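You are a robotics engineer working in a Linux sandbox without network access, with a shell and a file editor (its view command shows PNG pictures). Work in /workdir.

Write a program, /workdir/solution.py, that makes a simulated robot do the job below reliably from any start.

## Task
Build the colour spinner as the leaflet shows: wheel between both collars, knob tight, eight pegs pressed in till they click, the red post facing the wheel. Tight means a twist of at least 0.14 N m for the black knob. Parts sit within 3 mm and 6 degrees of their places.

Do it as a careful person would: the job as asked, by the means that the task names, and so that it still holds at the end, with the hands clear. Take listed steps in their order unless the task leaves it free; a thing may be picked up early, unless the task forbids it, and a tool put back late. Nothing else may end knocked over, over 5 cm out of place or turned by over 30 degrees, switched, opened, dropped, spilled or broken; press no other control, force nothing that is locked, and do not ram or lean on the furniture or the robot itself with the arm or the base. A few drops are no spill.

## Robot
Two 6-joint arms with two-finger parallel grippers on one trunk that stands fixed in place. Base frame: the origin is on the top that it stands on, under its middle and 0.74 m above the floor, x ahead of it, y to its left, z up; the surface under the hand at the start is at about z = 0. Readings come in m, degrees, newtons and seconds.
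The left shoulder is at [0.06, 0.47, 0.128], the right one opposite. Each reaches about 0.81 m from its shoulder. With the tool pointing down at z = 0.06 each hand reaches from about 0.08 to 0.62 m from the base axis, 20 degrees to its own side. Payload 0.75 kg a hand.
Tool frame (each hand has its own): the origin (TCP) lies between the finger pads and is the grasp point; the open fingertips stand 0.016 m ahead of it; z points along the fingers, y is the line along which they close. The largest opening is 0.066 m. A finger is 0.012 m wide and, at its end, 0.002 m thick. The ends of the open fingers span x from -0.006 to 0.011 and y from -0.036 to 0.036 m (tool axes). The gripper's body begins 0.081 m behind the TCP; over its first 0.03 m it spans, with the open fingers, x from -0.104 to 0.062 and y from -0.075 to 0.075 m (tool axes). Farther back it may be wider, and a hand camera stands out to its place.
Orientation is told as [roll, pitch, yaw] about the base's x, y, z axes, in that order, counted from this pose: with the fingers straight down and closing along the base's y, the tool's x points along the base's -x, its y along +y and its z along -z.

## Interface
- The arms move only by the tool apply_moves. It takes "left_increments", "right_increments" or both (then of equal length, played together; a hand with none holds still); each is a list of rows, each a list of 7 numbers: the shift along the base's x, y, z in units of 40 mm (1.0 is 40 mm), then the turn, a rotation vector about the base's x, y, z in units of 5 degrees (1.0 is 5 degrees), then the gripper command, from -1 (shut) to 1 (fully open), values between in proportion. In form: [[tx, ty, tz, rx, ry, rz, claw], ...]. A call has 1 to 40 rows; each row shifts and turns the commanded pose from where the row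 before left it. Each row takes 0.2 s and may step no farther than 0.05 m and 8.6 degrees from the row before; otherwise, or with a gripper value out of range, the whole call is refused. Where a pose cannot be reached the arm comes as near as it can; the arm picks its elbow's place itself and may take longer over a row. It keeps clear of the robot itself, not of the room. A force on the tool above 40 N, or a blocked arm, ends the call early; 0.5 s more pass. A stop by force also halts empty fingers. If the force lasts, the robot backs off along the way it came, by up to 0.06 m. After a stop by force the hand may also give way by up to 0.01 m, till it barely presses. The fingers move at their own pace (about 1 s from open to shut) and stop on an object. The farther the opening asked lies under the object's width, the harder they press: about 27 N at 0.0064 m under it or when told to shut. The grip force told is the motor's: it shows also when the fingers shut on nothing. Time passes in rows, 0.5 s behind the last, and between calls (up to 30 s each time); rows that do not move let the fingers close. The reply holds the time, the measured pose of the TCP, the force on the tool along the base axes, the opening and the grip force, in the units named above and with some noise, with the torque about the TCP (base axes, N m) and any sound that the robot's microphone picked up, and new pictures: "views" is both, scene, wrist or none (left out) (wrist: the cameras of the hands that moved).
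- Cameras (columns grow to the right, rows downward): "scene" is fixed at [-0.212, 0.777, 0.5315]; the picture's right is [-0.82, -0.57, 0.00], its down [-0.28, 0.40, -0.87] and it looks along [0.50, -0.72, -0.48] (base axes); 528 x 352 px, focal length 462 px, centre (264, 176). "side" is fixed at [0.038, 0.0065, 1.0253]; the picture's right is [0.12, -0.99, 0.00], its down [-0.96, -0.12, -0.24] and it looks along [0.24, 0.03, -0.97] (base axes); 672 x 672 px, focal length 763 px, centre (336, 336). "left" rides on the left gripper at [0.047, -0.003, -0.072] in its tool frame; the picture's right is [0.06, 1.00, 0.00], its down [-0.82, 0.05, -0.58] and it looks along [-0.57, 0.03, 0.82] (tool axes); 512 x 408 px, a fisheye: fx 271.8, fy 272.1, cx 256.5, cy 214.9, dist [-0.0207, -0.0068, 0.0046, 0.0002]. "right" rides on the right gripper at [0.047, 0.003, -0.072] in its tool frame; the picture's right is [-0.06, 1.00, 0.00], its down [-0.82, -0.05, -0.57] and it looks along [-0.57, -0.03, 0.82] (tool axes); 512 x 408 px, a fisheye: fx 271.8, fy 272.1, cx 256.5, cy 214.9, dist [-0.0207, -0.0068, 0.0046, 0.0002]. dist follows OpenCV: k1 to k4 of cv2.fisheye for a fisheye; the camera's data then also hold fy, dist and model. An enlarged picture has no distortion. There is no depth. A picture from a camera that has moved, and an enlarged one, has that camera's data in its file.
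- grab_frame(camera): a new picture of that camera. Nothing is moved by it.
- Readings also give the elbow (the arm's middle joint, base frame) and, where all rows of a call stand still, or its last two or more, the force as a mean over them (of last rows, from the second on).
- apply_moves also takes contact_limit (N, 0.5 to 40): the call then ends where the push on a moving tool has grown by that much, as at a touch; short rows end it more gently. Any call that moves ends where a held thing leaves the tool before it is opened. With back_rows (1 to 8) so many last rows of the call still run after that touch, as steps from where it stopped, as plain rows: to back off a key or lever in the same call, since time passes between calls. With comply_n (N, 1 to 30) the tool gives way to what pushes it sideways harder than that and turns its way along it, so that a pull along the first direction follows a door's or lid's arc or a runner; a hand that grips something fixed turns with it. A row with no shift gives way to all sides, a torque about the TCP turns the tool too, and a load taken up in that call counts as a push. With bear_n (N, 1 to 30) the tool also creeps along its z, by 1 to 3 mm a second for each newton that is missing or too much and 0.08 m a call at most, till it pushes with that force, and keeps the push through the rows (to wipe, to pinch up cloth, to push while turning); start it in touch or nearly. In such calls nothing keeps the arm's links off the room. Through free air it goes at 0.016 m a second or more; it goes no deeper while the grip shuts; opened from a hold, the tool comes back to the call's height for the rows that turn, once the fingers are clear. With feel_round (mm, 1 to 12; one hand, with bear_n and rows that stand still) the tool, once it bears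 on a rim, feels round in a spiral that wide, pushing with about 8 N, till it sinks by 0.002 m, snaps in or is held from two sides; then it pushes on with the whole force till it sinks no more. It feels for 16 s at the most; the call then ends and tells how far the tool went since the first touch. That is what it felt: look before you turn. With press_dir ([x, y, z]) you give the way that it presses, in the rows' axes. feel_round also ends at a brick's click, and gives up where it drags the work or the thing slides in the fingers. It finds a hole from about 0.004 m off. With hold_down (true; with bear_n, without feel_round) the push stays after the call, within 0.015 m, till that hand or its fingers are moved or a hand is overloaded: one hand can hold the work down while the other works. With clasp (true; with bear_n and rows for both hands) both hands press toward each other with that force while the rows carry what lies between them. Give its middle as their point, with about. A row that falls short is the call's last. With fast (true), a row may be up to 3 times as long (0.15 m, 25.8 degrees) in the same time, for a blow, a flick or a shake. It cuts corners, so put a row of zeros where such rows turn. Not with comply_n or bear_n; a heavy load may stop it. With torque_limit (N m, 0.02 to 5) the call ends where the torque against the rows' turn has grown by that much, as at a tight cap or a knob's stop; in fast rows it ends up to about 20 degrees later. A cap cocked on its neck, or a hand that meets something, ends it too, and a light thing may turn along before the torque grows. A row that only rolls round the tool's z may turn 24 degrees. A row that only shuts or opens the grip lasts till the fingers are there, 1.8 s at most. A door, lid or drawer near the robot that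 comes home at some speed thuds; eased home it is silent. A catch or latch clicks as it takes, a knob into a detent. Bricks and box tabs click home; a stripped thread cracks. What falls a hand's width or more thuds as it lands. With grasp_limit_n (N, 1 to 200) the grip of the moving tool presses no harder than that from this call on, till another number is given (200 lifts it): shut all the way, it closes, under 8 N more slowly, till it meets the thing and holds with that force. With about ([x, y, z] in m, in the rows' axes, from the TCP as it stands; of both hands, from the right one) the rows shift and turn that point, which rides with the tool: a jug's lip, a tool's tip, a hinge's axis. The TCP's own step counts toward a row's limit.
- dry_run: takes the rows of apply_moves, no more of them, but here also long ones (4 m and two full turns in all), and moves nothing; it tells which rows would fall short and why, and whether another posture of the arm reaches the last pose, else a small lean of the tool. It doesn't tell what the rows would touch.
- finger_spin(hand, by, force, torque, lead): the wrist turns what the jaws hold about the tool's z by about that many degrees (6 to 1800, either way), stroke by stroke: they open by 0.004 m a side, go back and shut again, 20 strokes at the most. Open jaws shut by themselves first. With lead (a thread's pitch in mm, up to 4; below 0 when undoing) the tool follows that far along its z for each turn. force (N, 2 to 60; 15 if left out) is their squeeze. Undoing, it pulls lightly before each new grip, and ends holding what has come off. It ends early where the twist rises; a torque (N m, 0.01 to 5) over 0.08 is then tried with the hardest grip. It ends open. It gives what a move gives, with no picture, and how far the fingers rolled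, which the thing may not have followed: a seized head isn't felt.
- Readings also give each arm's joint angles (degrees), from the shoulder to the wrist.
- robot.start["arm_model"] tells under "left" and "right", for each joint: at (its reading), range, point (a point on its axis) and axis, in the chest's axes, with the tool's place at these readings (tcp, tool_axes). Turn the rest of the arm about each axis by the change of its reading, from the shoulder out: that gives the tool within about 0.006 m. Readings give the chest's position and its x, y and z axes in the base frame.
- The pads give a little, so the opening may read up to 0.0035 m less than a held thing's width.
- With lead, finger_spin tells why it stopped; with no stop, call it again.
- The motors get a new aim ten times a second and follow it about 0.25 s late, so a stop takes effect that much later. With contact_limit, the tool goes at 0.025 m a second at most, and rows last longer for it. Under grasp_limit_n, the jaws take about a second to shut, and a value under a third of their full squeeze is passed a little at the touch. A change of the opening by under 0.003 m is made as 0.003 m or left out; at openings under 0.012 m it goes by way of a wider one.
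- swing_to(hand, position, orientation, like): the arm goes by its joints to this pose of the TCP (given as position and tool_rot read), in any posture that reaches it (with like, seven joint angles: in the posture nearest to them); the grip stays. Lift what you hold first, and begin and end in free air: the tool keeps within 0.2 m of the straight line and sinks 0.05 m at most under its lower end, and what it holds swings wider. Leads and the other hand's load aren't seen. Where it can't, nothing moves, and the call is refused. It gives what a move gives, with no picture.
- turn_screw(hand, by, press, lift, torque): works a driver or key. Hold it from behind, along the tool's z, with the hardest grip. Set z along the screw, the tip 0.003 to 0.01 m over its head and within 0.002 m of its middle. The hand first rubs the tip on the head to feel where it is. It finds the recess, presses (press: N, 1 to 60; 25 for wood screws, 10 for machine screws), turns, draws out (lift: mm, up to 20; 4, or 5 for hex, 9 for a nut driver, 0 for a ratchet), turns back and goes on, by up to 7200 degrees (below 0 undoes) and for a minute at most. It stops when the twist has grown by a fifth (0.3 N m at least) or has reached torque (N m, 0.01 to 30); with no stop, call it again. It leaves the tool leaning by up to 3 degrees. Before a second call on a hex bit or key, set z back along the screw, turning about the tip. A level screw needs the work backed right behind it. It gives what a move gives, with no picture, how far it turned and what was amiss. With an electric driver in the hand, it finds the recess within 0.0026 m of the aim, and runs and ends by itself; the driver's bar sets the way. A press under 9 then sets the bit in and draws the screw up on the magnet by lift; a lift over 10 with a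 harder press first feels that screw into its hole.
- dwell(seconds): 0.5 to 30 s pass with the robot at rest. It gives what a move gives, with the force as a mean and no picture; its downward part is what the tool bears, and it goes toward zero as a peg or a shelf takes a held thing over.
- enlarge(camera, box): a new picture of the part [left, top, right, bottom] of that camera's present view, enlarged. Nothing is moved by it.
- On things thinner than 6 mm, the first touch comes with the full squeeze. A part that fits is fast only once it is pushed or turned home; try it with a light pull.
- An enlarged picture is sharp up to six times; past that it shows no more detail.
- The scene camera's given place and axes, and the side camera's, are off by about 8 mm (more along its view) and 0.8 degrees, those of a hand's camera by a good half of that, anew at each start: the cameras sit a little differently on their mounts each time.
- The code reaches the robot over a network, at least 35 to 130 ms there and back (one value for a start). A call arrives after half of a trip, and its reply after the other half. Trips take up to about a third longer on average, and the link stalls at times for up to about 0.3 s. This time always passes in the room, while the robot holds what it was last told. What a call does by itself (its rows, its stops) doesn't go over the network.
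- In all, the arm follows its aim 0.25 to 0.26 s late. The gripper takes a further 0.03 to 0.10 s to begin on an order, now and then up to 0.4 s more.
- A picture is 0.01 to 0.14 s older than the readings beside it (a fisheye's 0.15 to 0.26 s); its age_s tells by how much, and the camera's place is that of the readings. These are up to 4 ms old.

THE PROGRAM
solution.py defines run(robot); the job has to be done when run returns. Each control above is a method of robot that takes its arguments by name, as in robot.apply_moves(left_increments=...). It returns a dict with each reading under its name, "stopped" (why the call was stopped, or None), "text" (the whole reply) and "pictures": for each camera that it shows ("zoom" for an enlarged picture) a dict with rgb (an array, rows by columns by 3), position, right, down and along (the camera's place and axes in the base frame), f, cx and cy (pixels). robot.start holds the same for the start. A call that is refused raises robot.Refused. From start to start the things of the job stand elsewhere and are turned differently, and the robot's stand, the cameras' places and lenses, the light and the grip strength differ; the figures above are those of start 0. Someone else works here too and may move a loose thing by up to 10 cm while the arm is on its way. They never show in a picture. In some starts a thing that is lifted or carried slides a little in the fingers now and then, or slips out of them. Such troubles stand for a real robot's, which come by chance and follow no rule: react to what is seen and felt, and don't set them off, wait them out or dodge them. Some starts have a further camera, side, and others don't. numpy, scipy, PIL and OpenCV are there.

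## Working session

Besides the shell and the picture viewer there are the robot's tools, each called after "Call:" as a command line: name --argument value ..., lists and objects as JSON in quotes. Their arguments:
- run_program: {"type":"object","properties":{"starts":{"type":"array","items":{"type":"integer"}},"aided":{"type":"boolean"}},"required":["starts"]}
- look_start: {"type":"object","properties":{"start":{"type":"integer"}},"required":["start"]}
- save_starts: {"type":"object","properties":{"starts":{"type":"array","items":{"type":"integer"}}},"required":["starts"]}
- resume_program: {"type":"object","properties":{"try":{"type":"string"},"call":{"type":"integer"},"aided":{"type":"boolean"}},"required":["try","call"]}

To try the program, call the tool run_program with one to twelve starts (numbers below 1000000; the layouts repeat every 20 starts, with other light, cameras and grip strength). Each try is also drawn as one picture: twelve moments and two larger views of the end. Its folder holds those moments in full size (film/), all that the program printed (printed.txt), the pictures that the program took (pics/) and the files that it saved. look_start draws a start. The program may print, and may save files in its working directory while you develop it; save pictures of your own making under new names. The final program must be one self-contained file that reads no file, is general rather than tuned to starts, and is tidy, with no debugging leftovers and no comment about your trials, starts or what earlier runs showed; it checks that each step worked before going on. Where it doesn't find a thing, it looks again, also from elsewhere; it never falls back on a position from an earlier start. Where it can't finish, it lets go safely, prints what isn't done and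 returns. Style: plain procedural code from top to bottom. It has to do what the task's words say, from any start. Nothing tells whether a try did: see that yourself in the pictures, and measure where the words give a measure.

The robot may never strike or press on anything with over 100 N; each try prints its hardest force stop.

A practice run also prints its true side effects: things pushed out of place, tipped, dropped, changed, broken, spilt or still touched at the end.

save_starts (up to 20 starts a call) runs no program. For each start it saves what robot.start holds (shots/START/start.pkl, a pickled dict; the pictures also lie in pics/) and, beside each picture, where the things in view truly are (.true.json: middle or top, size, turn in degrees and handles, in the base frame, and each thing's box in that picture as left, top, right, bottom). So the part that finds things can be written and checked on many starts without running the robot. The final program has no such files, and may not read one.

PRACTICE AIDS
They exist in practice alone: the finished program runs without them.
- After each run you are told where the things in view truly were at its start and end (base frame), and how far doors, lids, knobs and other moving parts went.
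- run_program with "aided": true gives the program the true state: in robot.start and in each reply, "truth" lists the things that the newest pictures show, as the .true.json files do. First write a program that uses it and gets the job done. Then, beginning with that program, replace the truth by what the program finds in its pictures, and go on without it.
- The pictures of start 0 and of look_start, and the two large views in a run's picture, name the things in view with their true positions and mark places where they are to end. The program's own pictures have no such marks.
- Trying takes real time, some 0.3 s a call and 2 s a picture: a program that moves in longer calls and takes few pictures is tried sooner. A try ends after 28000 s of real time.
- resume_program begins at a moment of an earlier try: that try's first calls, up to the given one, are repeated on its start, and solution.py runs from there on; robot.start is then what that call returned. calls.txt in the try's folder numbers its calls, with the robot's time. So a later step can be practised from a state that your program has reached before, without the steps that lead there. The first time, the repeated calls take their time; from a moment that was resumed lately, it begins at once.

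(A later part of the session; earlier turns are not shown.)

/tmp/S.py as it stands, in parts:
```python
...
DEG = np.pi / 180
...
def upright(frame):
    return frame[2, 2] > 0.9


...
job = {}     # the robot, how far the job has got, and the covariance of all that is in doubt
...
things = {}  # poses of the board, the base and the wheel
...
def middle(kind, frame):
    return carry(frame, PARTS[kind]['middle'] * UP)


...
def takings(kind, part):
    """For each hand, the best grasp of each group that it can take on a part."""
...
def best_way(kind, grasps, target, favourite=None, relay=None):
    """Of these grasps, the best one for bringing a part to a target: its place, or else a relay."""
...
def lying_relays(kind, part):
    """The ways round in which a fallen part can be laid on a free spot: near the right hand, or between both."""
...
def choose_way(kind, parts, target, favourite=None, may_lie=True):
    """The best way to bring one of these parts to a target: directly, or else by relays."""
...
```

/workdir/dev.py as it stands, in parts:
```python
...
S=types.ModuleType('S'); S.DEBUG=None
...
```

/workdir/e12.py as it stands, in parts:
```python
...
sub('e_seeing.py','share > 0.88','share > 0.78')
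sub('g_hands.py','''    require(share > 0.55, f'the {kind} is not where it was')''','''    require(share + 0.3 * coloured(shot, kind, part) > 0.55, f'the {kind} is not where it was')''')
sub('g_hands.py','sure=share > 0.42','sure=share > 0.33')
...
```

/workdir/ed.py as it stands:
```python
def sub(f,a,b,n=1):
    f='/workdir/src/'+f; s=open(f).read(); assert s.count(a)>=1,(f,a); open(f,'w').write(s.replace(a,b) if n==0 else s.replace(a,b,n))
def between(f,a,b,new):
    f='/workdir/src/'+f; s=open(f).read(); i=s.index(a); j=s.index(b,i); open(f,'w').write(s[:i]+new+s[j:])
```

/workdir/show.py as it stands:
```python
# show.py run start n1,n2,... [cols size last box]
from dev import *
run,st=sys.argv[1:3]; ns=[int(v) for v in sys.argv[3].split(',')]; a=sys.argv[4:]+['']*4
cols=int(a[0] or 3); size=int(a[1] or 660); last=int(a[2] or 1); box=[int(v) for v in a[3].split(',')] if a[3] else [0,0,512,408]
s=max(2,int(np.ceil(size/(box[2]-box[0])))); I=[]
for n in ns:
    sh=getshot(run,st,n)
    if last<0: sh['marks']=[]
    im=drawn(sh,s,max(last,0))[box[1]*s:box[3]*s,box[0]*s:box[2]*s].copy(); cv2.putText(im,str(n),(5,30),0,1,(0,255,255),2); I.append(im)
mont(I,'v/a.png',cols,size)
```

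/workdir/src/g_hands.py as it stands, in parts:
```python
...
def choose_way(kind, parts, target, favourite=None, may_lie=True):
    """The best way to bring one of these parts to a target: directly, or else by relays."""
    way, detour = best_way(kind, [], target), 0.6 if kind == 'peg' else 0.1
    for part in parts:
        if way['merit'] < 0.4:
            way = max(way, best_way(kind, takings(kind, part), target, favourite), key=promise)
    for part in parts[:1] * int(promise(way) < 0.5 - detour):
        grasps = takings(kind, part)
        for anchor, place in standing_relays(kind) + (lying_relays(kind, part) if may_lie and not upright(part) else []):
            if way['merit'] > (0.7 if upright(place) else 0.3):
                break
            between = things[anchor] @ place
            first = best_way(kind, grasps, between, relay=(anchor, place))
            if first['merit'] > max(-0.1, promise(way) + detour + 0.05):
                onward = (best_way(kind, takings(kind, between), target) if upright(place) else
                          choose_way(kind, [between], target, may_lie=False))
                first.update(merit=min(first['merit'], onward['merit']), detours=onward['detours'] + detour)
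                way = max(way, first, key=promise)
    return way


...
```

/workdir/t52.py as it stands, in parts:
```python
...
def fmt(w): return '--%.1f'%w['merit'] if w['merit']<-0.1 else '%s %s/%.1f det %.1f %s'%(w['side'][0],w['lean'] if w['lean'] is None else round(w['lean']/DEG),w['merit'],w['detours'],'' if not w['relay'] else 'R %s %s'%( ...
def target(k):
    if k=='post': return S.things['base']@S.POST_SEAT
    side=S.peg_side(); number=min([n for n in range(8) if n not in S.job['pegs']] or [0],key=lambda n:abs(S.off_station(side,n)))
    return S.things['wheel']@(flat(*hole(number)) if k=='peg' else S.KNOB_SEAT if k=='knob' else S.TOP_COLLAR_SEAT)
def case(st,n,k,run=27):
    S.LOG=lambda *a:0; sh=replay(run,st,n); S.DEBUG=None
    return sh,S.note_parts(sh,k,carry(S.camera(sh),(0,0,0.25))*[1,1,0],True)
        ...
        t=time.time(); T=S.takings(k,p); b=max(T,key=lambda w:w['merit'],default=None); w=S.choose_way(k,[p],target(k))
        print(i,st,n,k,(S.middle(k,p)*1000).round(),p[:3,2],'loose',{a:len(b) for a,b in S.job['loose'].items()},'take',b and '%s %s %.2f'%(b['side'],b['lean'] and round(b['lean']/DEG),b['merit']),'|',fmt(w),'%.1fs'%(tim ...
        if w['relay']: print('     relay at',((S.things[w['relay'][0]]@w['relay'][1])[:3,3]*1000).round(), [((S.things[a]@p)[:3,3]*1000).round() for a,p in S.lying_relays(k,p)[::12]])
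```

```bash
cd /workdir && (timeout 550 python3 t36.py 2>&1 | tail -24 | cut -c1-220)
```

```text
fingers right [ 4.95  2.61 -5.1 ] 1.0
0 [0.29 0.14]  -93 r r35/0.7 l0/1.0 r35/0.7 r25/0.8R r20/0.8 r20/0.9 r20/0.8 r20/0.9 r20/0.9 r20/0.9 r20/0.9 r20/1.0 r10/0.8
1 [0.25 0.13]   11 r r25/0.8 l0/1.0 r25/0.8 r15/1.0R r10/1.0 r10/1.0 r10/1.0 r15/1.0 r15/1.0 r15/1.0 r15/1.0 r15/1.0 r0/0.8R
2 [0.32 0.13] -157 r r35/0.7 l0/1.0 r35/0.7 r25/0.8R r20/0.8 r20/0.9 r20/0.8 r20/0.9 r20/0.9 r20/0.9 r20/0.9 r20/1.0 r0/0.8R
3 [0.29 0.13] -104 r r35/0.7 l0/1.0 r35/0.7 r25/0.8R r15/0.9 r15/0.9 r15/0.9 r15/1.0 r15/1.0 r15/1.0 r15/1.0 r15/1.0 r10/0.8
4 [0.25 0.14]   21 r r25/0.8 l0/1.0 r25/0.8 r15/1.0R r10/1.0 r10/1.0 r10/1.0 r15/1.0 r15/1.0 r15/1.0 r15/1.0 r15/1.0 r0/0.8R
5 [0.28 0.11]  175 r r25/0.8 l0/0.8 r25/0.8 r15/0.9R r10/1.0 r10/1.0 r10/1.0 r10/1.0 r15/1.0 r15/1.0 r15/1.0 r15/1.0 l-20/0.8
6 [0.24 0.12]  156 r r25/0.8 l0/1.0 r25/0.8 r15/1.0R r10/1.0 r10/1.0 r10/1.0 r15/1.0 r15/1.0 r15/1.0 r15/1.0 r15/1.0 r0/0.8R
7 [0.27 0.13]  -87 r r30/0.8 l0/1.0 r30/0.8 r20/0.9R r15/0.9 r15/0.9 r15/0.9 r15/1.0 r15/1.0 r15/1.0 r15/1.0 r15/1.0 r10/0.8
8 [0.31 0.12] -171 r r30/0.8 l0/1.0 r30/0.8 r20/0.9R r15/0.9 r15/0.9 r15/1.0 r15/1.0 r15/1.0 r15/1.0 r15/1.0 r15/1.0 r0/0.8R
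9 [0.31 0.13]  173 r r35/0.7 l0/1.0 r35/0.7 r25/0.8R r15/0.9 r15/0.9 r15/1.0 r15/1.0 r15/1.0 r15/1.0 r15/1.0 r15/1.0 r0/0.8R
10 [0.26 0.03]  -93 r r10/1.0 l0/1.0 r10/1.0 r0/0.5 r15/0.8 r0/1.0 r5/1.0 r10/1.0 r10/1.0 r10/1.0 r10/1.0 r15/1.0 r0/0.8
11 [0.29 0.14]  159 r r30/0.8 l0/1.0 r30/0.8 r20/0.9R r15/0.9 r15/0.9 r15/1.0 r15/1.0 r15/1.0 r15/1.0 r15/1.0 r15/1.0 r0/0.8R
12 [0.3  0.14]  -88 r r35/0.7 l0/1.0 r40/0.7 r25/0.8R r20/0.8 r20/0.8 r20/0.8 r20/0.9 r20/0.9 r20/0.9 r20/0.9 r20/1.0 r15/0.8
13 [0.29 0.12]  -92 r r30/0.7 l0/1.0 r30/0.8 r20/0.9R r15/0.9 r15/0.9 r15/1.0 r15/1.0 r15/1.0 r15/1.0 r15/1.0 r15/1.0 r5/0.8
14 [0.26 0.03] -166 r r10/1.0 l0/1.0 r15/0.9 r0/0.7 r15/0.8 r0/1.0 r5/1.0 r10/1.0 r10/1.0 r10/1.0 r10/1.0 r15/1.0 r-10/0.8
15 [0.29 0.13]  -96 r r35/0.7 l0/1.0 r35/0.7 r25/0.8R r15/0.9 r15/0.9 r15/1.0 r15/1.0 r15/1.0 r15/1.0 r15/1.0 r15/1.0 r10/0.8
16 [0.25 0.11]  -86 r r25/0.8 l0/1.0 r25/0.8 r15/1.0R r10/1.0 r10/1.0 r10/1.0 r15/1.0 r15/1.0 r15/1.0 r15/1.0 r15/1.0 r0/0.8
17 [0.29 0.13]   72 r r25/0.8 l0/1.0 r25/0.8 r15/1.0R r10/1.0 r10/1.0 r10/1.0 r15/1.0 r15/1.0 r15/1.0 r15/1.0 r15/1.0 l-20/0.4
18 [0.33 0.15]  -92 r r40/0.7 l0/1.0 r40/0.7 r35/0.7R r25/0.8 r25/0.8 r25/0.8 r25/0.8 r25/0.8 r25/0.8 r25/0.8 r25/0.9 r15/0.8
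19 [0.31 0.13]    8 r r30/0.8 l0/1.0 r30/0.8 r20/0.9R r15/0.9 r15/0.9 r15/1.0 r15/1.0 r15/1.0 r15/1.0 r15/1.0 r15/1.0 r0/0.8R
```

```bash
cd /workdir && cat > t63.py <<'E'
from t52 import *
for st,rng,k in [(145,range(162,176),'peg'),(147,range(258,271),'post'),(152,range(54,67),'knob'),(152,range(191,203),'post'),(157,range(58,70),'knob'),(157,range(230,244),'post')]:
    got=0
    for n in rng:
        try: sh,parts=case(st,n,k,29)
        except Exception as e: print(st,n,'ERR',repr(e)[:80]); continue
        for p in parts[:2]:
            t=time.time(); T=S.takings(k,p); b=max(T,key=lambda w:w['merit'],default=None); w=S.choose_way(k,[p],target(k))
            print(st,n,k,(S.middle(k,p)*1000).round(),p[:3,2],'take',b and '%s %s %.2f'%(b['side'],b['lean'] and round(b['lean']/DEG),b['merit']),'|',fmt(w),'%.1fs'%(time.time()-t),flush=True)
        got+=bool(parts)
        if got>=3: break
E
timeout 570 python3 t63.py 2>&1 | cut -c1-200 | head -50
```

```text
145 164 peg [217.  -7.   6.] [-0.91  0.42  0.  ] take left None 0.15 | l None/0.1 det 0.6 R board lying 18.2s
145 165 peg [221.  -8.   6.] [ 0.67 -0.74  0.  ] take left None 0.39 | r None/0.2 det 0.6 R board lying 11.9s
145 166 peg [220. -11.   6.] [ 0.71 -0.7   0.  ] take left None 0.34 | r None/0.1 det 0.6 R board lying 12.2s
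147 260 post [380. -14.  10.] [ 0.98 -0.12 -0.13] take left 115 0.82 | r 120/0.6 det 0.2 R board lying 0.4s
147 261 post [383. -12.   8.] [ 0.97 -0.22 -0.06] take left 110 0.82 | r 125/0.6 det 0.2 R board lying 0.4s
147 264 post [383. -23.   5.] [ 0.98  0.04 -0.17] take right -100 0.08 | r -100/0.1 det 0.2 R board lying 2.3s
152 55 knob [ 288. -132.   23.] [ 0. -0. -1.] take right 175 0.75 | ---9.0 6.5s
152 56 knob [ 287. -131.   23.] [ 0.  0. -1.] take right None 0.82 | ---9.0 6.6s
152 58 knob [ 287. -130.   32.] [0. 0. 1.] take right 0.0 0.80 | r 20/0.5 det 0.1 R wheel up 1.0s
152 195 post [305.  17.  13.] [-0.52  0.82  0.24] take None | ---9.0 0.1s
157 231 post [294. -42.  26.] [-0.37 -0.93  0.06] take right -75 0.97 | r -90/0.6 det 0.2 R board lying 0.7s
157 232 post [299. -32.  27.] [-0.34 -0.93 -0.12] take right -85 0.96 | r -90/0.6 det 0.2 R board lying 1.2s
157 233 post [299. -33.  23.] [-0.34 -0.93 -0.11] take right -95 0.97 | r -90/0.6 det 0.2 R board lying 1.2s
```

```bash
cd /workdir && (timeout 570 python3 t52.py 2>&1 | grep -v "relay at" | cut -c1-200 | head -30)
```

```text
0 120 63 collar [313. -29.  21.] [0. 0. 1.] loose {'collar': 1, 'knob': 1, 'peg': 8, 'post': 0} take None | ---9.0 0.7s
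1 127 34 collar [332. -95.  21.] [0. 0. 1.] loose {'collar': 1, 'knob': 1, 'peg': 8, 'post': 1} take right 20 0.99 | r 35/0.8 det 0.0  0.3s
2 120 99 knob [320.  -8.  16.] [ 0.55 -0.69  0.47] loose {'collar': 0, 'knob': 1, 'peg': 8, 'post': 0} take left None 0.80 | l 80/0.3 det 0.2 R board lying 20.0s
4 120 255 peg [214.   9.   6.] [0.72 0.69 0.  ] loose {'collar': 0, 'knob': 0, 'peg': 2, 'post': 0} take right None 0.67 | r None/0.5 det 0.6 R board lying 1.4s
4 120 255 peg [321.  -4.   7.] [ 0.7  -0.71  0.  ] loose {'collar': 0, 'knob': 0, 'peg': 2, 'post': 0} take left 105 0.16 | l 105/0.2 det 0.6 R board lying 11.4s
5 121 199 peg [196. -16.   6.] [-0.96  0.3   0.  ] loose {'collar': 0, 'knob': 0, 'peg': 1, 'post': 1} take left None 0.65 | r None/0.5 det 0.6 R board lying 1.0s
6 122 186 peg [340.   1.   7.] [-0.95 -0.31  0.  ] loose {'collar': 0, 'knob': 0, 'peg': 2, 'post': 0} take left None 0.25 | r None/0.1 det 0.6 R board lying 2.3s
7 127 178 peg [236.  87.  63.] [0. 0. 1.] loose {'collar': 0, 'knob': 0, 'peg': 1, 'post': 0} take left 0.0 0.99 | r 20/1.0 det 0.0  0.5s
8 127 212 post [355. -78.  18.] [ 0.09 -1.    0.01] loose {'collar': 1, 'knob': 1, 'peg': 0, 'post': 1} take None | ---9.0 0.1s
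9 132 189 post [ 395. -110.    5.] [ 0.15 -0.99  0.  ] loose {'collar': 0, 'knob': 0, 'peg': 0, 'post': 1} take right -90 0.92 | r -85/0.4 det 0.2 R board lying 0.6s
```

```bash
cd /workdir && cat > t64.py <<'E'
from t52 import *
sh,parts=case(152,55,'knob',29); k='knob'; p=parts[0]
T=S.takings(k,p); print(len(T),sorted([(round(w['merit'],2),w['side'][0],w['lean'] and round(w['lean']/DEG)) for w in T],key=lambda x:-x[0])[:40])
for a,pl in S.lying_relays(k,p):
    b=S.things[a]@pl; w=S.best_way(k,T,b,relay=(a,pl)); print((b[:3,3]*1000).round(),b[:3,2],w['merit'],w.get('side'),w.get('lean') and w['lean']/DEG)
E
python3 t64.py | cut -c1-900; python3 show.py 29 152 55,58,195,196 2 660 -1
```

```text
53 [(np.float64(0.75), 'r', 175), (np.float64(0.68), 'r', -180), (np.float64(0.66), 'r', 170), (np.float64(0.65), 'r', -170), (np.float64(0.61), 'r', None), (np.float64(0.59), 'r', -165), (np.float64(0.59), 'r', 165), (np.float64(0.57), 'r', None), (np.float64(0.56), 'r', None), (np.float64(0.54), 'r', -175), (np.float64(0.54), 'r', -160), (np.float64(0.51), 'l', -145), (np.float64(0.5), 'l', -150), (np.float64(0.5), 'r', None), (np.float64(0.46), 'r', 145), (np.float64(0.46), 'r', 150), (np.float64(0.46), 'r', 155), (np.float64(0.44), 'r', 140), (np.float64(0.44), 'r', 160), (np.float64(0.4), 'r', -135), (np.float64(0.39), 'r', -145), (np.float64(0.38), 'r', -150), (np.float64(0.37), 'r', -140), (np.float64(0.33), 'r', -155), (np.float64(0.28), 'l', -140), (np.float64(0.27), 'r', None), (np.float64(0.23), 'r', 135), (np.float64(0.23), 'l', None), (np.float64(0.22), 'r', None), (np.float
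[ 302. -150.   30.] [ 1.    0.   -0.03] -0.025678459626559368 right 135.0
[ 304. -159.   30.] [ 0.87  0.5  -0.03] -0.9986683945428942 right -135.0
[ 311. -166.   30.] [ 0.5   0.87 -0.03] -0.4311964744157284 right 135.0
[ 320. -168.   30.] [ 0.    1.   -0.03] 0.3845170584382854 right -135.0
[ 329. -166.   30.] [-0.5   0.87 -0.03] 0.458371304207931 right 145.0
[ 336. -159.   30.] [-0.87  0.5  -0.03] 0.458371304207931 right 145.0
[ 338. -150.   30.] [-1.    0.   -0.03] 0.438530438167312 right 140.0
[ 336. -141.   30.] [-0.87 -0.5  -0.03] -0.037338580457021465 right -135.0
[ 329. -134.   30.] [-0.5  -0.87 -0.03] -0.5397207148685669 left -140.0
[ 320. -132.   30.] [-0.   -1.   -0.03] -0.600210010868716 right 135.0
[ 311. -134.   30.] [ 0.5  -0.87 -0.03] -0.31349399910415754 right 135.0
[ 304. -141.   30.] [ 0.87 -0.5  -0.03] 0.23117099876888209 right 135.0
[292.   0.  16.] [ 1.    0.   -0.03] -0.09422016209884312 left 135.0
[294.  -9.  16.] [ 0.87  0.5  -0.03] -0.06027263353395023 right 135.0
[301. -16.  16.] [ 0.5   0.87 -0.03] -0.32374185770968 right 135.0
[310. -18.  16.] [ 0.    1.   -0.03] -0.856802805191736 right 135.0
[319. -16.  16.] [-0.5   0.87 -0.03] -0.5827446827246571 right 135.0
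[326.  -9.  16.] [-0.87  0.5  -0.03] -0.7278101076672657 right 135.0
[328.   0.  16.] [-1.    0.   -0.03] -0.7507505202677883 right 135.0
[326.   9.  16.] [-0.87 -0.5  -0.03] -0.5161692771954876 left 135.0
[319.  16.  16.] [-0.5  -0.87 -0.03] -3.4173181258233263 left 135.0
[310.  18.  16.] [-0.   -1.   -0.03] -9 None None
[301.  16.  16.] [ 0.5  -0.87 -0.03] -6.140429063685421 left 135.0
[294.   9.  16.] [ 0.87 -0.5  -0.03] -0.5885600055329926 left 135.0
```

View /workdir/v/a.png

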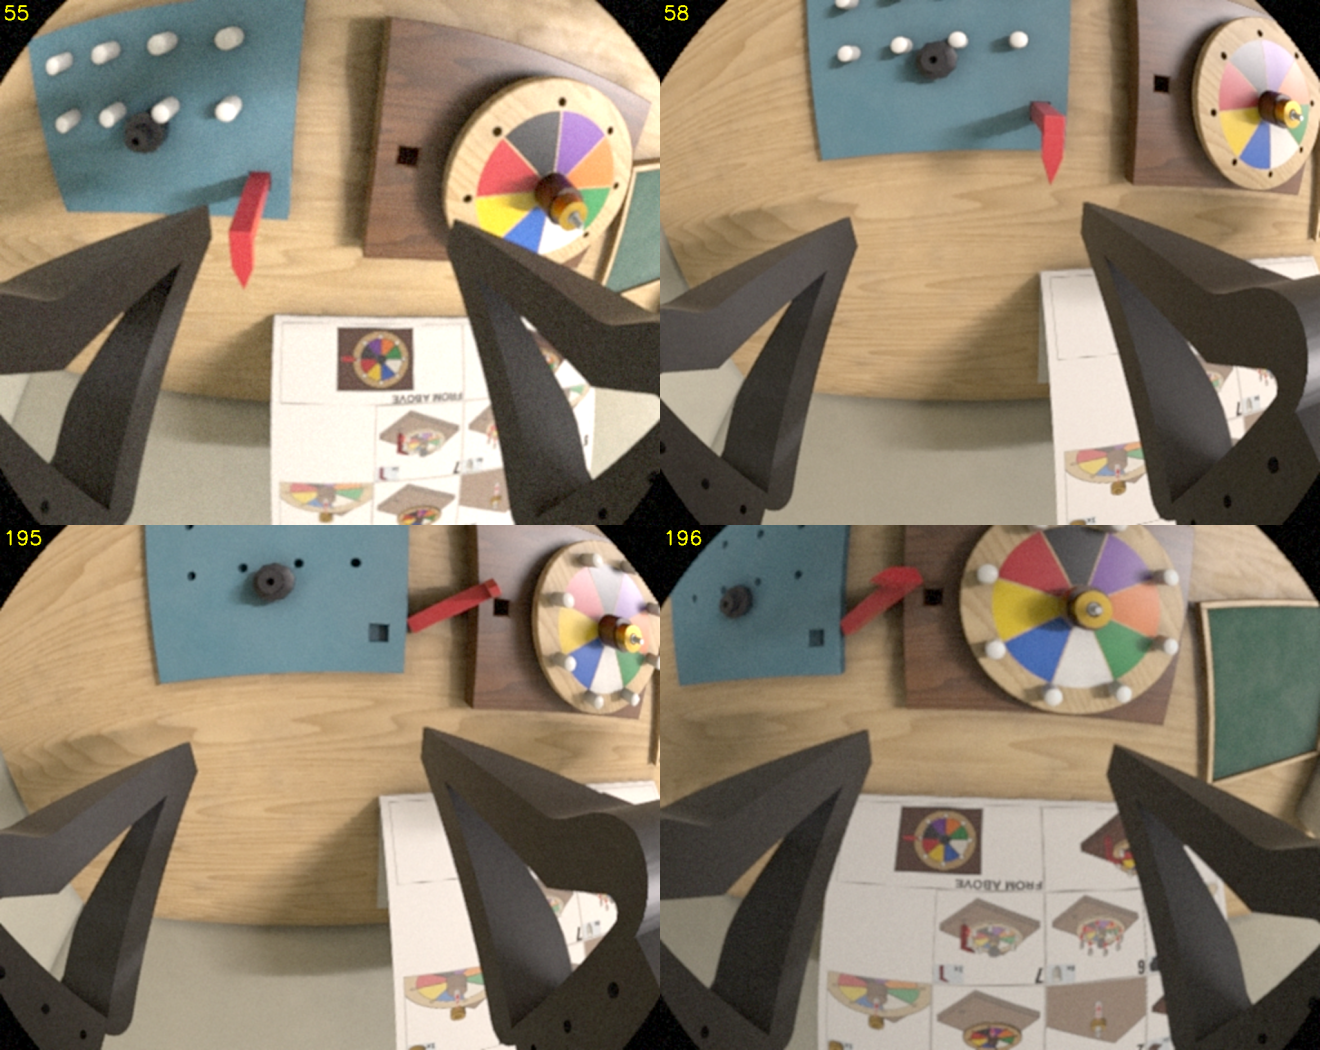

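```bash
cd /workdir && cp -r src src_v029 && cat > e13.py <<'E'
from ed import *
sub('g_hands.py','''                onward = (best_way(kind, takings(kind, between), target) if upright(place) else
                          choose_way(kind, [between], target, may_lie=False))
''','''                onward = (best_way(kind, takings(kind, between), target) if upright(place) else
                          first if part[2, 2] < -0.9 else choose_way(kind, [between], target, may_lie=False))
''')
E
python3 e13.py && cat > t64.py <<'E'
from t52 import *
sh,parts=case(152,55,'knob',29); k='knob'; p=parts[0]
w=S.choose_way(k,[p],target(k)); print(fmt(w))
b=S.things[w['relay'][0]]@w['relay'][1]; S.job['loose']['knob']=[b]
w=S.choose_way(k,[b],target(k)); print(fmt(w))
E
python3 t64.py | cut -c1-200; ./build.sh ""
```

```text
r -135/0.4 det 0.1 R board lying
---9.0
```

Call:
run_program --starts '[160,161,162,163,164,165,166,167,168,169,170,171]' --aided true

```text
start 160: the program ran to its end; ended at 1023 s after 400 calls; force stops 0; side effects: none; picture: runs/030_start160/film.png
truly, at the start (base frame, m): spindle base middle [0.295, 0.139, 0.046], turned -93.0 degrees; brass collar middle [0.34, -0.103, 0.02], turned -90.0 degrees; colour wheel middle [0.321, 0.407, 0.022], turned -99.0 degrees; brass collar middle [0.34, -0.157, 0.02], turned -90.0 degrees; red marker post middle [0.358, -0.046, 0.045], turned -180.0 degrees; black knob middle [0.352, -0.219, 0.028], turned -45.0 degrees; white peg middle [0.28, -0.065, 0.02], turned -90.0 degrees; white peg middle [0.28, -0.11, 0.02], turned -90.0 degrees; white peg middle [0.28, -0.155, 0.02], turned -90.0 degrees; white peg middle [0.28, -0.2, 0.02], turned -90.0 degrees; white peg middle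 [0.232, -0.065, 0.02], turned -90.0 degrees; white peg middle [0.232, -0.11, 0.02], turned -90.0 degrees; white peg middle [0.232, -0.155, 0.02], turned -90.0 degrees; white peg middle [0.232, -0.2, 0.02], turned -90.0 degrees; peg board middle [0.29, -0.133, 0.007], turned -90.0 degrees; colour spinner leaflet middle [0.586, 0.203, 0.133], turned -84.0 degrees
truly, at the end (base frame, m): spindle base middle [0.293, 0.156, 0.046], turned -91.0 degrees; brass collar middle [0.294, 0.171, 0.074], turned -131.0 degrees; colour wheel middle [0.294, 0.171, 0.052], turned 153.0 degrees; brass collar middle [0.294, 0.171, 0.03], turned 63.0 degrees; red marker post middle [0.292, 0.08, 0.049], turned -91.0 degrees; black knob middle [0.293, 0.171, 0.095], turned 82.0 degrees; white peg middle [0.262, 0.109, 0.052], turned -87.0 degrees; white peg middle [0.355, 0.139, 0.053], turned 3.0 degrees; white peg middle [0.325, 0.232, 0.052], turned 122.0 degrees; white peg middle [0.232, 0.202, 0.052], turned -114.0 degrees; white peg middle [0.315, 0.105, 0.052], turned -43.0 degrees; white peg middle [0.359, 0.191, 0.052], turned 61.0 degrees; white peg middle [0.273, 0.236, 0.052], turned 167.0 degrees; white peg middle [0.228, 0.15, 0.052], turned -116.0 degrees; wheel tray middle [0.321, 0.407, 0.007], turned -99.0 degrees; peg board middle [0.291, -0.133, 0.007], turned -90.0 degrees
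Trouble: the knob is not where it was.
The colour spinner is built.

start 161: the program ran to its end; ended at 989 s after 373 calls; force stops 0; side effects: none; picture: runs/030_start161/film.png
truly, at the start (base frame, m): spindle base middle [0.249, 0.131, 0.046], turned 11.0 degrees; brass collar middle [0.334, -0.102, 0.02], turned -89.0 degrees; colour wheel middle [0.322, 0.41, 0.022], turned 125.0 degrees; brass collar middle [0.335, -0.156, 0.02], turned -89.0 degrees; red marker post middle [0.351, -0.045, 0.045], turned -179.0 degrees; black knob middle [0.336, -0.214, 0.028], turned -89.0 degrees; white peg middle [0.274, -0.065, 0.02], turned -89.0 degrees; white peg middle [0.274, -0.11, 0.02], turned -89.0 degrees; white peg middle [0.275, -0.155, 0.02], turned -89.0 degrees; white peg middle [0.275, -0.2, 0.02], turned -89.0 degrees; white peg middle [0.226, -0.066, 0.02], turned -89.0 degrees; white peg middle [0.226, -0.111, 0.02], turned -89.0 degrees; white peg middle [0.227, -0.156, 0.02], turned -89.0 degrees; white peg middle [0.227, -0.201, 0.02], turned -89.0 degrees; peg board middle [0.285, -0.133, 0.007], turned -89.0 degrees; colour spinner leaflet middle [0.589, 0.078, 0.133], turned -86.0 degrees
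truly, at the end (base frame, m): spindle base middle [0.248, 0.134, 0.046], turned 11.0 degrees; brass collar middle [0.233, 0.131, 0.074], turned -140.0 degrees; colour wheel middle [0.233, 0.131, 0.052], turned 26.0 degrees; brass collar middle [0.233, 0.131, 0.03], turned -41.0 degrees; red marker post middle [0.322, 0.148, 0.049], turned 11.0 degrees; black knob middle [0.233, 0.131, 0.095], turned 70.0 degrees; white peg middle [0.21, 0.066, 0.052], turned -67.0 degrees; white peg middle [0.298, 0.108, 0.052], turned 41.0 degrees; white peg middle [0.256, 0.197, 0.052], turned 131.0 degrees; white peg middle [0.168, 0.154, 0.052], turned -154.0 degrees; white peg middle [0.263, 0.069, 0.052], turned -58.0 degrees; white peg middle [0.295, 0.161, 0.052], turned 85.0 degrees; white peg middle [0.203, 0.194, 0.052], turned 160.0 degrees; white peg middle [0.171, 0.102, 0.052], turned -95.0 degrees; wheel tray middle [0.315, 0.405, 0.007], turned -90.0 degrees; peg board middle [0.283, -0.133, 0.007], turned -89.0 degrees
The colour spinner is built.

start 162: the program ran to its end; ended at 1030 s after 385 calls; force stops 0; side effects: none; picture: runs/030_start162/film.png
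truly, at the start (base frame, m): spindle base middle [0.321, 0.132, 0.046], turned -157.0 degrees; brass collar middle [0.34, -0.103, 0.02], turned -90.0 degrees; colour wheel middle [0.29, 0.415, 0.022], turned -91.0 degrees; brass collar middle [0.352, -0.144, 0.02], turned 34.0 degrees; red marker post middle [0.358, -0.046, 0.045], turned -180.0 degrees; black knob middle [0.34, -0.215, 0.028], turned -90.0 degrees; white peg middle [0.28, -0.065, 0.02], turned -90.0 degrees; white peg middle [0.28, -0.11, 0.02], turned -90.0 degrees; white peg middle [0.28, -0.155, 0.02], turned -90.0 degrees; white peg middle [0.28, -0.2, 0.02], turned -90.0 degrees; white peg middle [0.232, -0.065, 0.02], turned -90.0 degrees; white peg middle [0.232, -0.11, 0.02], turned -90.0 degrees; white peg middle [0.232, -0.155, 0.02], turned -90.0 degrees; white peg middle [0.232, -0.2, 0.02], turned -90.0 degrees; peg board middle [0.29, -0.133, 0.007], turned -90.0 degrees; colour spinner leaflet middle [0.595, 0.092, 0.133], turned -93.0 degrees
truly, at the end (base frame, m): spindle base middle [0.32, 0.133, 0.046], turned -157.0 degrees; brass collar middle [0.333, 0.139, 0.074], turned 166.0 degrees; colour wheel middle [0.333, 0.139, 0.052], turned -162.0 degrees; brass collar middle [0.334, 0.139, 0.03], turned 0.0 degrees; red marker post middle [0.25, 0.104, 0.049], turned -157.0 degrees; black knob middle [0.333, 0.139, 0.095], turned -13.0 degrees; white peg middle [0.302, 0.077, 0.052], turned -74.0 degrees; white peg middle [0.395, 0.108, 0.052], turned 31.0 degrees; white peg middle [0.364, 0.201, 0.052], turned 139.0 degrees; white peg middle [0.272, 0.17, 0.052], turned -118.0 degrees; white peg middle [0.355, 0.073, 0.052], turned -34.0 degrees; white peg middle [0.399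, 0.16, 0.052], turned 77.0 degrees; white peg middle [0.312, 0.205, 0.052], turned -178.0 degrees; white peg middle [0.268, 0.117, 0.052], turned -66.0 degrees; wheel tray middle [0.29, 0.415, 0.007], turned -91.0 degrees; peg board middle [0.29, -0.134, 0.007], turned -90.0 degrees
Trouble: the right arm was stopped.
The colour spinner is built.

start 163: the program ran to its end; ended at 1053 s after 404 calls; force stops 0; side effects: none; picture: runs/030_start163/film.png
truly, at the start (base frame, m): spindle base middle [0.29, 0.133, 0.046], turned -104.0 degrees; brass collar middle [0.34, -0.091, 0.02], turned -38.0 degrees; colour wheel middle [0.303, 0.407, 0.022], turned -96.0 degrees; brass collar middle [0.344, -0.164, 0.02], turned 118.0 degrees; red marker post middle [0.345, -0.044, 0.045], turned -177.0 degrees; black knob middle [0.336, -0.214, 0.028], turned -87.0 degrees; white peg middle [0.269, -0.067, 0.02], turned -87.0 degrees; white peg middle [0.271, -0.112, 0.02], turned -87.0 degrees; white peg middle [0.273, -0.157, 0.02], turned -87.0 degrees; white peg middle [0.275, -0.202, 0.02], turned -87.0 degrees; white peg middle [0.221, -0.069, 0.02], turned -87.0 degrees; white peg middle [0.223, -0.114, 0.02], turned -87.0 degrees; white peg middle [0.225, -0.159, 0.02], turned -87.0 degrees; white peg middle [0.227, -0.204, 0.02], turned -87.0 degrees; peg board middle [0.282, -0.134, 0.007], turned -87.0 degrees; colour spinner leaflet middle [0.573, 0.089, 0.133], turned -91.0 degrees
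truly, at the end (base frame, m): spindle base middle [0.29, 0.135, 0.046], turned -103.0 degrees; brass collar middle [0.293, 0.15, 0.074], turned -92.0 degrees; colour wheel middle [0.293, 0.15, 0.052], turned 155.0 degrees; brass collar middle [0.293, 0.15, 0.03], turned -22.0 degrees; red marker post middle [0.272, 0.061, 0.049], turned -103.0 degrees; black knob middle [0.293, 0.15, 0.095], turned -32.0 degrees; white peg middle [0.264, 0.087, 0.052], turned -86.0 degrees; white peg middle [0.356, 0.121, 0.052], turned -21.0 degrees; white peg middle [0.321, 0.213, 0.052], turned 98.0 degrees; white peg middle [0.23, 0.178, 0.052], turned -173.0 degrees; white peg middle [0.317, 0.085, 0.052], turned -69.0 degrees; white peg middle [0.358, 0.174, 0.052], turned 51.0 degrees; white peg middle [0.269, 0.215, 0.052], turned 141.0 degrees; white peg middle [0.228, 0.126, 0.052], turned -82.0 degrees; wheel tray middle [0.303, 0.407, 0.007], turned -96.0 degrees; peg board middle [0.281, -0.135, 0.007], turned -87.0 degrees
The colour spinner is built.

start 164: the program ran to its end; ended at 954 s after 363 calls; force stops 0; side effects: none; picture: runs/030_start164/film.png
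truly, at the start (base frame, m): spindle base middle [0.251, 0.137, 0.046], turned 21.0 degrees; brass collar middle [0.34, -0.103, 0.02], turned -90.0 degrees; colour wheel middle [0.299, 0.394, 0.022], turned -92.0 degrees; brass collar middle [0.335, -0.15, 0.02], turned 127.0 degrees; red marker post middle [0.358, -0.046, 0.045], turned 180.0 degrees; black knob middle [0.34, -0.215, 0.028], turned -90.0 degrees; white peg middle [0.28, -0.065, 0.02], turned -90.0 degrees; white peg middle [0.28, -0.11, 0.02], turned -90.0 degrees; white peg middle [0.28, -0.155, 0.02], turned -90.0 degrees; white peg middle [0.28, -0.2, 0.02], turned -90.0 degrees; white peg middle [0.232, -0.066, 0.02], turned -90.0 degrees; white peg middle [0.232, -0.111, 0.02], turned -90.0 degrees; white peg middle [0.232, -0.156, 0.02], turned -90.0 degrees; white peg middle [0.232, -0.201, 0.02], turned -90.0 degrees; peg board middle [0.29, -0.133, 0.007], turned -90.0 degrees; colour spinner leaflet middle [0.57, 0.101, 0.133], turned -86.0 degrees
truly, at the end (base frame, m): spindle base middle [0.251, 0.137, 0.046], turned 21.0 degrees; brass collar middle [0.237, 0.132, 0.074], turned -111.0 degrees; colour wheel middle [0.237, 0.132, 0.052], turned 159.0 degrees; brass collar middle [0.237, 0.132, 0.03], turned -110.0 degrees; red marker post middle [0.319, 0.164, 0.048], turned 21.0 degrees; black knob middle [0.237, 0.131, 0.095], turned -20.0 degrees; white peg middle [0.212, 0.067, 0.052], turned -67.0 degrees; white peg middle [0.301, 0.106, 0.052], turned 8.0 degrees; white peg middle [0.262, 0.196, 0.052], turned 128.0 degrees; white peg middle [0.174, 0.104, 0.052], turned -142.0 degrees; white peg middle [0.265, 0.068, 0.052], turned -41.0 degrees; white peg middle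 [0.3, 0.159, 0.052], turned 53.0 degrees; white peg middle [0.209, 0.195, 0.052], turned 142.0 degrees; white peg middle [0.173, 0.157, 0.052], turned -111.0 degrees; wheel tray middle [0.299, 0.394, 0.007], turned -92.0 degrees; peg board middle [0.29, -0.133, 0.007], turned -90.0 degrees
The colour spinner is built.

start 165: the program ran to its end; ended at 1007 s after 394 calls; force stops 0; side effects: none; picture: runs/030_start165/film.png
truly, at the start (base frame, m): spindle base middle [0.277, 0.11, 0.046], turned 175.0 degrees; brass collar middle [0.294, -0.104, 0.02], turned -95.0 degrees; colour wheel middle [0.27, 0.413, 0.022], turned -99.0 degrees; brass collar middle [0.289, -0.158, 0.02], turned -95.0 degrees; red marker post middle [0.316, -0.049, 0.045], turned 175.0 degrees; black knob middle [0.284, -0.216, 0.028], turned -95.0 degrees; white peg middle [0.237, -0.062, 0.02], turned -95.0 degrees; white peg middle [0.233, -0.107, 0.02], turned -95.0 degrees; white peg middle [0.229, -0.152, 0.02], turned -95.0 degrees; white peg middle [0.226, -0.196, 0.02], turned -95.0 degrees; white peg middle [0.189, -0.058, 0.02], turned -95.0 degrees; white peg middle [0.186, -0.103, 0.02], turned -95.0 degrees; white peg middle [0.182, -0.147, 0.02], turned -95.0 degrees; white peg middle [0.178, -0.192, 0.02], turned -95.0 degrees; peg board middle [0.241, -0.13, 0.007], turned -95.0 degrees; colour spinner leaflet middle [0.535, 0.103, 0.133], turned -86.0 degrees
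truly, at the end (base frame, m): spindle base middle [0.276, 0.109, 0.046], turned 174.0 degrees; brass collar middle [0.291, 0.108, 0.074], turned -113.0 degrees; colour wheel middle [0.291, 0.108, 0.052], turned 151.0 degrees; brass collar middle [0.291, 0.108, 0.03], turned -77.0 degrees; red marker post middle [0.201, 0.117, 0.049], turned 174.0 degrees; black knob middle [0.291, 0.108, 0.095], turned -35.0 degrees; white peg middle [0.258, 0.047, 0.052], turned -94.0 degrees; white peg middle [0.352, 0.075, 0.052], turned -4.0 degrees; white peg middle [0.324, 0.168, 0.052], turned 86.0 degrees; white peg middle [0.231, 0.141, 0.052], turned 176.0 degrees; white peg middle [0.311, 0.041, 0.052], turned -64.0 degrees; white peg middle [0.358, 0.127, 0.052], turned 40.0 degrees; white peg middle [0.272, 0.174, 0.052], turned 132.0 degrees; white peg middle [0.225, 0.088, 0.052], turned -154.0 degrees; wheel tray middle [0.27, 0.413, 0.007], turned -99.0 degrees; peg board middle [0.242, -0.132, 0.007], turned -95.0 degrees
The colour spinner is built.

start 166: the program ran to its end; ended at 1012 s after 378 calls; force stops 0; side effects: none; picture: runs/030_start166/film.png
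truly, at the start (base frame, m): spindle base middle [0.239, 0.123, 0.046], turned 156.0 degrees; brass collar middle [0.34, -0.103, 0.02], turned -90.0 degrees; colour wheel middle [0.307, 0.433, 0.022], turned -83.0 degrees; brass collar middle [0.327, -0.163, 0.02], turned -13.0 degrees; red marker post middle [0.358, -0.046, 0.045], turned 180.0 degrees; black knob middle [0.34, -0.215, 0.028], turned -90.0 degrees; white peg middle [0.28, -0.065, 0.02], turned -90.0 degrees; white peg middle [0.28, -0.11, 0.02], turned -90.0 degrees; white peg middle [0.28, -0.155, 0.02], turned -90.0 degrees; white peg middle [0.28, -0.2, 0.02], turned -90.0 degrees; white peg middle [0.232, -0.066, 0.02], turned -90.0 degrees; white peg middle [0.232, -0.111, 0.02], turned -90.0 degrees; white peg middle [0.232, -0.156, 0.02], turned -90.0 degrees; white peg middle [0.232, -0.201, 0.02], turned -90.0 degrees; colour spinner leaflet middle [0.584, 0.165, 0.133], turned -92.0 degrees; peg board middle [0.29, -0.133, 0.007], turned -90.0 degrees
truly, at the end (base frame, m): spindle base middle [0.239, 0.123, 0.046], turned 156.0 degrees; brass collar middle [0.253, 0.117, 0.074], turned -105.0 degrees; colour wheel middle [0.253, 0.117, 0.052], turned 159.0 degrees; brass collar middle [0.253, 0.118, 0.03], turned 26.0 degrees; red marker post middle [0.169, 0.154, 0.049], turned 156.0 degrees; black knob middle [0.253, 0.117, 0.095], turned -50.0 degrees; white peg middle [0.228, 0.053, 0.052], turned -71.0 degrees; white peg middle [0.317, 0.092, 0.052], turned 21.0 degrees; white peg middle [0.277, 0.181, 0.052], turned 112.0 degrees; white peg middle [0.19, 0.089, 0.052], turned -157.0 degrees; white peg middle [0.281, 0.054, 0.052], turned -37.0 degrees; white peg middle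 [0.316, 0.145, 0.052], turned 53.0 degrees; white peg middle [0.224, 0.18, 0.052], turned 143.0 degrees; white peg middle [0.188, 0.142, 0.052], turned -128.0 degrees; wheel tray middle [0.307, 0.433, 0.007], turned -83.0 degrees; peg board middle [0.289, -0.135, 0.007], turned -90.0 degrees
The colour spinner is built.

start 167: the program ran to its end; ended at 949 s after 353 calls; force stops 0; side effects: none; picture: runs/030_start167/film.png
truly, at the start (base frame, m): spindle base middle [0.271, 0.132, 0.046], turned -87.0 degrees; brass collar middle [0.33, -0.099, 0.02], turned -86.0 degrees; colour wheel middle [0.311, 0.392, 0.022], turned -104.0 degrees; brass collar middle [0.334, -0.152, 0.02], turned -86.0 degrees; red marker post middle [0.344, -0.04, 0.045], turned -176.0 degrees; black knob middle [0.338, -0.21, 0.028], turned -86.0 degrees; white peg middle [0.268, -0.065, 0.02], turned -86.0 degrees; white peg middle [0.271, -0.11, 0.02], turned -86.0 degrees; white peg middle [0.274, -0.155, 0.02], turned -86.0 degrees; white peg middle [0.277, -0.2, 0.02], turned -86.0 degrees; white peg middle [0.22, -0.068, 0.02], turned -86.0 degrees; white peg middle [0.223, -0.113, 0.02], turned -86.0 degrees; white peg middle [0.226, -0.158, 0.02], turned -86.0 degrees; white peg middle [0.229, -0.203, 0.02], turned -86.0 degrees; peg board middle [0.282, -0.132, 0.007], turned -86.0 degrees; colour spinner leaflet middle [0.586, 0.134, 0.133], turned -81.0 degrees
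truly, at the end (base frame, m): spindle base middle [0.275, 0.131, 0.046], turned -87.0 degrees; brass collar middle [0.274, 0.147, 0.074], turned 178.0 degrees; colour wheel middle [0.274, 0.146, 0.052], turned 155.0 degrees; brass collar middle [0.274, 0.147, 0.03], turned -160.0 degrees; red marker post middle [0.279, 0.056, 0.049], turned -87.0 degrees; black knob middle [0.274, 0.146, 0.095], turned -24.0 degrees; white peg middle [0.245, 0.084, 0.052], turned -81.0 degrees; white peg middle [0.337, 0.117, 0.052], turned 7.0 degrees; white peg middle [0.303, 0.209, 0.052], turned 127.0 degrees; white peg middle [0.211, 0.175, 0.052], turned -157.0 degrees; white peg middle [0.298, 0.082, 0.052], turned -22.0 degrees; white peg middle [0.339, 0.17, 0.052], turned 69.0 degrees; white peg middle [0.25, 0.211, 0.052], turned 145.0 degrees; white peg middle [0.209, 0.123, 0.052], turned -156.0 degrees; wheel tray middle [0.311, 0.393, 0.007], turned -104.0 degrees; peg board middle [0.282, -0.133, 0.007], turned -86.0 degrees
The colour spinner is built.

start 168: the program ran to its end; ended at 1021 s after 377 calls; force stops 0; side effects: none; picture: runs/030_start168/film.png
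truly, at the start (base frame, m): spindle base middle [0.311, 0.12, 0.046], turned -171.0 degrees; brass collar middle [0.351, -0.093, 0.02], turned -52.0 degrees; colour wheel middle [0.314, 0.36, 0.022], turned -89.0 degrees; brass collar middle [0.34, -0.157, 0.02], turned -90.0 degrees; red marker post middle [0.358, -0.046, 0.045], turned 180.0 degrees; black knob middle [0.34, -0.215, 0.028], turned -90.0 degrees; white peg middle [0.28, -0.065, 0.02], turned -90.0 degrees; white peg middle [0.28, -0.11, 0.02], turned -90.0 degrees; white peg middle [0.28, -0.155, 0.02], turned -90.0 degrees; white peg middle [0.28, -0.201, 0.02], turned -90.0 degrees; white peg middle [0.232, -0.066, 0.02], turned -90.0 degrees; white peg middle [0.232, -0.111, 0.02], turned -90.0 degrees; white peg middle [0.232, -0.156, 0.02], turned -90.0 degrees; white peg middle [0.232, -0.201, 0.02], turned -90.0 degrees; peg board middle [0.29, -0.133, 0.007], turned -90.0 degrees; colour spinner leaflet middle [0.572, 0.114, 0.133], turned -96.0 degrees
truly, at the end (base frame, m): spindle base middle [0.313, 0.123, 0.046], turned -170.0 degrees; brass collar middle [0.327, 0.126, 0.074], turned -109.0 degrees; colour wheel middle [0.327, 0.126, 0.052], turned -160.0 degrees; brass collar middle [0.328, 0.126, 0.03], turned -48.0 degrees; red marker post middle [0.238, 0.111, 0.049], turned -170.0 degrees; black knob middle [0.327, 0.126, 0.095], turned -1.0 degrees; white peg middle [0.299, 0.063, 0.052], turned -87.0 degrees; white peg middle [0.39, 0.097, 0.052], turned 4.0 degrees; white peg middle [0.356, 0.189, 0.052], turned 109.0 degrees; white peg middle [0.265, 0.155, 0.052], turned -174.0 degrees; white peg middle [0.351, 0.061, 0.052], turned -41.0 degrees; white peg middle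 [0.392, 0.15, 0.052], turned 65.0 degrees; white peg middle [0.303, 0.191, 0.052], turned 155.0 degrees; white peg middle [0.263, 0.102, 0.052], turned -116.0 degrees; wheel tray middle [0.314, 0.36, 0.007], turned -89.0 degrees; peg board middle [0.291, -0.134, 0.007], turned -90.0 degrees
The colour spinner is built.

start 169: the program ran to its end; ended at 1005 s after 387 calls; force stops 0; side effects: none; picture: runs/030_start169/film.png
truly, at the start (base frame, m): spindle base middle [0.312, 0.13, 0.046], turned 173.0 degrees; brass collar middle [0.34, -0.103, 0.02], turned -90.0 degrees; colour wheel middle [0.341, 0.408, 0.022], turned -96.0 degrees; brass collar middle [0.34, -0.157, 0.02], turned -90.0 degrees; red marker post middle [0.358, -0.046, 0.045], turned 180.0 degrees; black knob middle [0.321, -0.224, 0.028], turned -64.0 degrees; white peg middle [0.28, -0.065, 0.02], turned -90.0 degrees; white peg middle [0.28, -0.11, 0.02], turned -90.0 degrees; white peg middle [0.28, -0.156, 0.02], turned -90.0 degrees; white peg middle [0.28, -0.2, 0.02], turned -90.0 degrees; white peg middle [0.232, -0.066, 0.02], turned -90.0 degrees; white peg middle [0.232, -0.111, 0.02], turned -90.0 degrees; white peg middle [0.232, -0.156, 0.02], turned -90.0 degrees; white peg middle [0.232, -0.201, 0.02], turned -90.0 degrees; peg board middle [0.29, -0.133, 0.007], turned -90.0 degrees; colour spinner leaflet middle [0.574, 0.249, 0.133], turned -91.0 degrees
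truly, at the end (base frame, m): spindle base middle [0.313, 0.135, 0.046], turned 174.0 degrees; brass collar middle [0.328, 0.133, 0.074], turned -160.0 degrees; colour wheel middle [0.328, 0.133, 0.052], turned -160.0 degrees; brass collar middle [0.328, 0.133, 0.03], turned -37.0 degrees; red marker post middle [0.237, 0.143, 0.049], turned 174.0 degrees; black knob middle [0.328, 0.133, 0.095], turned -54.0 degrees; white peg middle [0.298, 0.07, 0.052], turned -86.0 degrees; white peg middle [0.39, 0.104, 0.052], turned 4.0 degrees; white peg middle [0.357, 0.195, 0.052], turned 94.0 degrees; white peg middle [0.265, 0.162, 0.052], turned -146.0 degrees; white peg middle [0.351, 0.068, 0.052], turned -44.0 degrees; white peg middle [0.393, 0.156, 0.052], turned 50.0 degrees; white peg middle [0.304, 0.198, 0.052], turned 168.0 degrees; white peg middle [0.263, 0.11, 0.052], turned -86.0 degrees; wheel tray middle [0.341, 0.408, 0.007], turned -96.0 degrees; colour spinner leaflet middle [0.574, 0.249, 0.133], turned -91.0 degrees
The colour spinner is built.

start 170: the program ran to its end; ended at 953 s after 376 calls; force stops 0; side effects: none; picture: runs/030_start170/film.png
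truly, at the start (base frame, m): spindle base middle [0.264, 0.026, 0.046], turned -93.0 degrees; brass collar middle [0.34, -0.203, 0.02], turned -90.0 degrees; colour wheel middle [0.305, 0.305, 0.022], turned -95.0 degrees; brass collar middle [0.34, -0.257, 0.02], turned -90.0 degrees; red marker post middle [0.358, -0.146, 0.045], turned 180.0 degrees; black knob middle [0.34, -0.315, 0.028], turned -90.0 degrees; white peg middle [0.28, -0.165, 0.02], turned -90.0 degrees; white peg middle [0.28, -0.21, 0.02], turned -90.0 degrees; white peg middle [0.28, -0.255, 0.02], turned -90.0 degrees; white peg middle [0.28, -0.301, 0.02], turned -90.0 degrees; white peg middle [0.232, -0.166, 0.02], turned -90.0 degrees; white peg middle [0.232, -0.211, 0.02], turned -90.0 degrees; white peg middle [0.232, -0.256, 0.02], turned -90.0 degrees; white peg middle [0.232, -0.301, 0.02], turned -90.0 degrees; red t-shirt middle [0.344, 0.576, 0.05], its own corners (two of the hem, then the upper outer ends) [[0.301, 0.478, 0.006], [0.319, 0.51, 0.005], [0.384, 0.48, 0.034], [0.369, 0.48, 0.008]], the middle of its top edge [0.366, 0.634, 0.083], 12% lying open; washing basket middle [0.35, 0.58, 0.043], turned 180.0 degrees
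truly, at the end (base frame, m): spindle base middle [0.264, 0.031, 0.046], turned -92.0 degrees; brass collar middle [0.265, 0.046, 0.074], turned -101.0 degrees; colour wheel middle [0.265, 0.046, 0.052], turned -158.0 degrees; brass collar middle [0.265, 0.046, 0.03], turned -4.0 degrees; red marker post middle [0.261, -0.045, 0.049], turned -93.0 degrees; black knob middle [0.265, 0.046, 0.095], turned -56.0 degrees; white peg middle [0.238, -0.019, 0.052], turned -85.0 degrees; white peg middle [0.329, 0.019, 0.052], turned 20.0 degrees; white peg middle [0.291, 0.109, 0.052], turned 111.0 degrees; white peg middle [0.239, 0.109, 0.052], turned 156.0 degrees; white peg middle [0.291, -0.018, 0.052], turned -41.0 degrees; white peg middle [0.329, 0.072, 0.052], turned 48.0 degrees; white peg middle [0.201, 0.072, 0.052], turned -158.0 degrees; white peg middle [0.201, 0.019, 0.052], turned 8.0 degrees; wheel tray middle [0.305, 0.305, 0.007], turned -95.0 degrees; peg board middle [0.289, -0.234, 0.007], turned -90.0 degrees
Trouble: the peg is not seen in the fingers.
The colour spinner is built.

start 171: the program ran to its end; ended at 1380 s after 485 calls; force stops 0; side effects: none; picture: runs/030_start171/film.png
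truly, at the start (base frame, m): spindle base middle [0.29, 0.139, 0.046], turned 159.0 degrees; brass collar middle [0.34, -0.103, 0.02], turned -90.0 degrees; colour wheel middle [0.296, 0.415, 0.022], turned -109.0 degrees; brass collar middle [0.34, -0.157, 0.02], turned -90.0 degrees; red marker post middle [0.358, -0.046, 0.045], turned -180.0 degrees; black knob middle [0.34, -0.215, 0.028], turned -90.0 degrees; white peg middle [0.28, -0.065, 0.02], turned -90.0 degrees; white peg middle [0.28, -0.11, 0.02], turned -90.0 degrees; white peg middle [0.28, -0.155, 0.02], turned -90.0 degrees; white peg middle [0.28, -0.2, 0.02], turned -90.0 degrees; white peg middle [0.232, -0.065, 0.02], turned -90.0 degrees; white peg middle [0.232, -0.11, 0.02], turned -90.0 degrees; white peg middle [0.232, -0.155, 0.02], turned -90.0 degrees; white peg middle [0.232, -0.2, 0.02], turned -90.0 degrees; peg board middle [0.29, -0.133, 0.007], turned -90.0 degrees; colour spinner leaflet middle [0.593, 0.132, 0.133], turned -85.0 degrees
truly, at the end (base frame, m): spindle base middle [0.287, 0.142, 0.046], turned 159.0 degrees; brass collar middle [0.302, 0.137, 0.074], turned -19.0 degrees; colour wheel middle [0.302, 0.137, 0.052], turned 155.0 degrees; brass collar middle [0.302, 0.137, 0.03], turned 4.0 degrees; red marker post middle [0.367, -0.038, 0.04], turned 178.0 degrees; black knob middle [0.301, 0.137, 0.095], turned 19.0 degrees; white peg middle [0.273, 0.074, 0.052], turned -86.0 degrees; white peg middle [0.364, 0.108, 0.052], turned 4.0 degrees; white peg middle [0.33, 0.2, 0.052], turned 95.0 degrees; white peg middle [0.239, 0.166, 0.052], turned -162.0 degrees; white peg middle [0.326, 0.072, 0.052], turned -40.0 degrees; white peg middle [0.366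, 0.161, 0.052], turned 49.0 degrees; white peg middle [0.278, 0.201, 0.052], turned 138.0 degrees; white peg middle [0.237, 0.113, 0.052], turned -115.0 degrees; wheel tray middle [0.296, 0.415, 0.007], turned -109.0 degrees; peg board middle [0.29, -0.133, 0.007], turned -90.0 degrees
Trouble: the right arm was stopped.
Trouble: no loose post is to be found within reach.
Trouble: no loose post is to be found within reach.
Trouble: no loose post is to be found within reach.
Trouble: no loose post is to be found within reach.
Trouble: no loose post is to be found within reach.
Trouble: no loose post is to be found within reach.
Not done: the red post.
```

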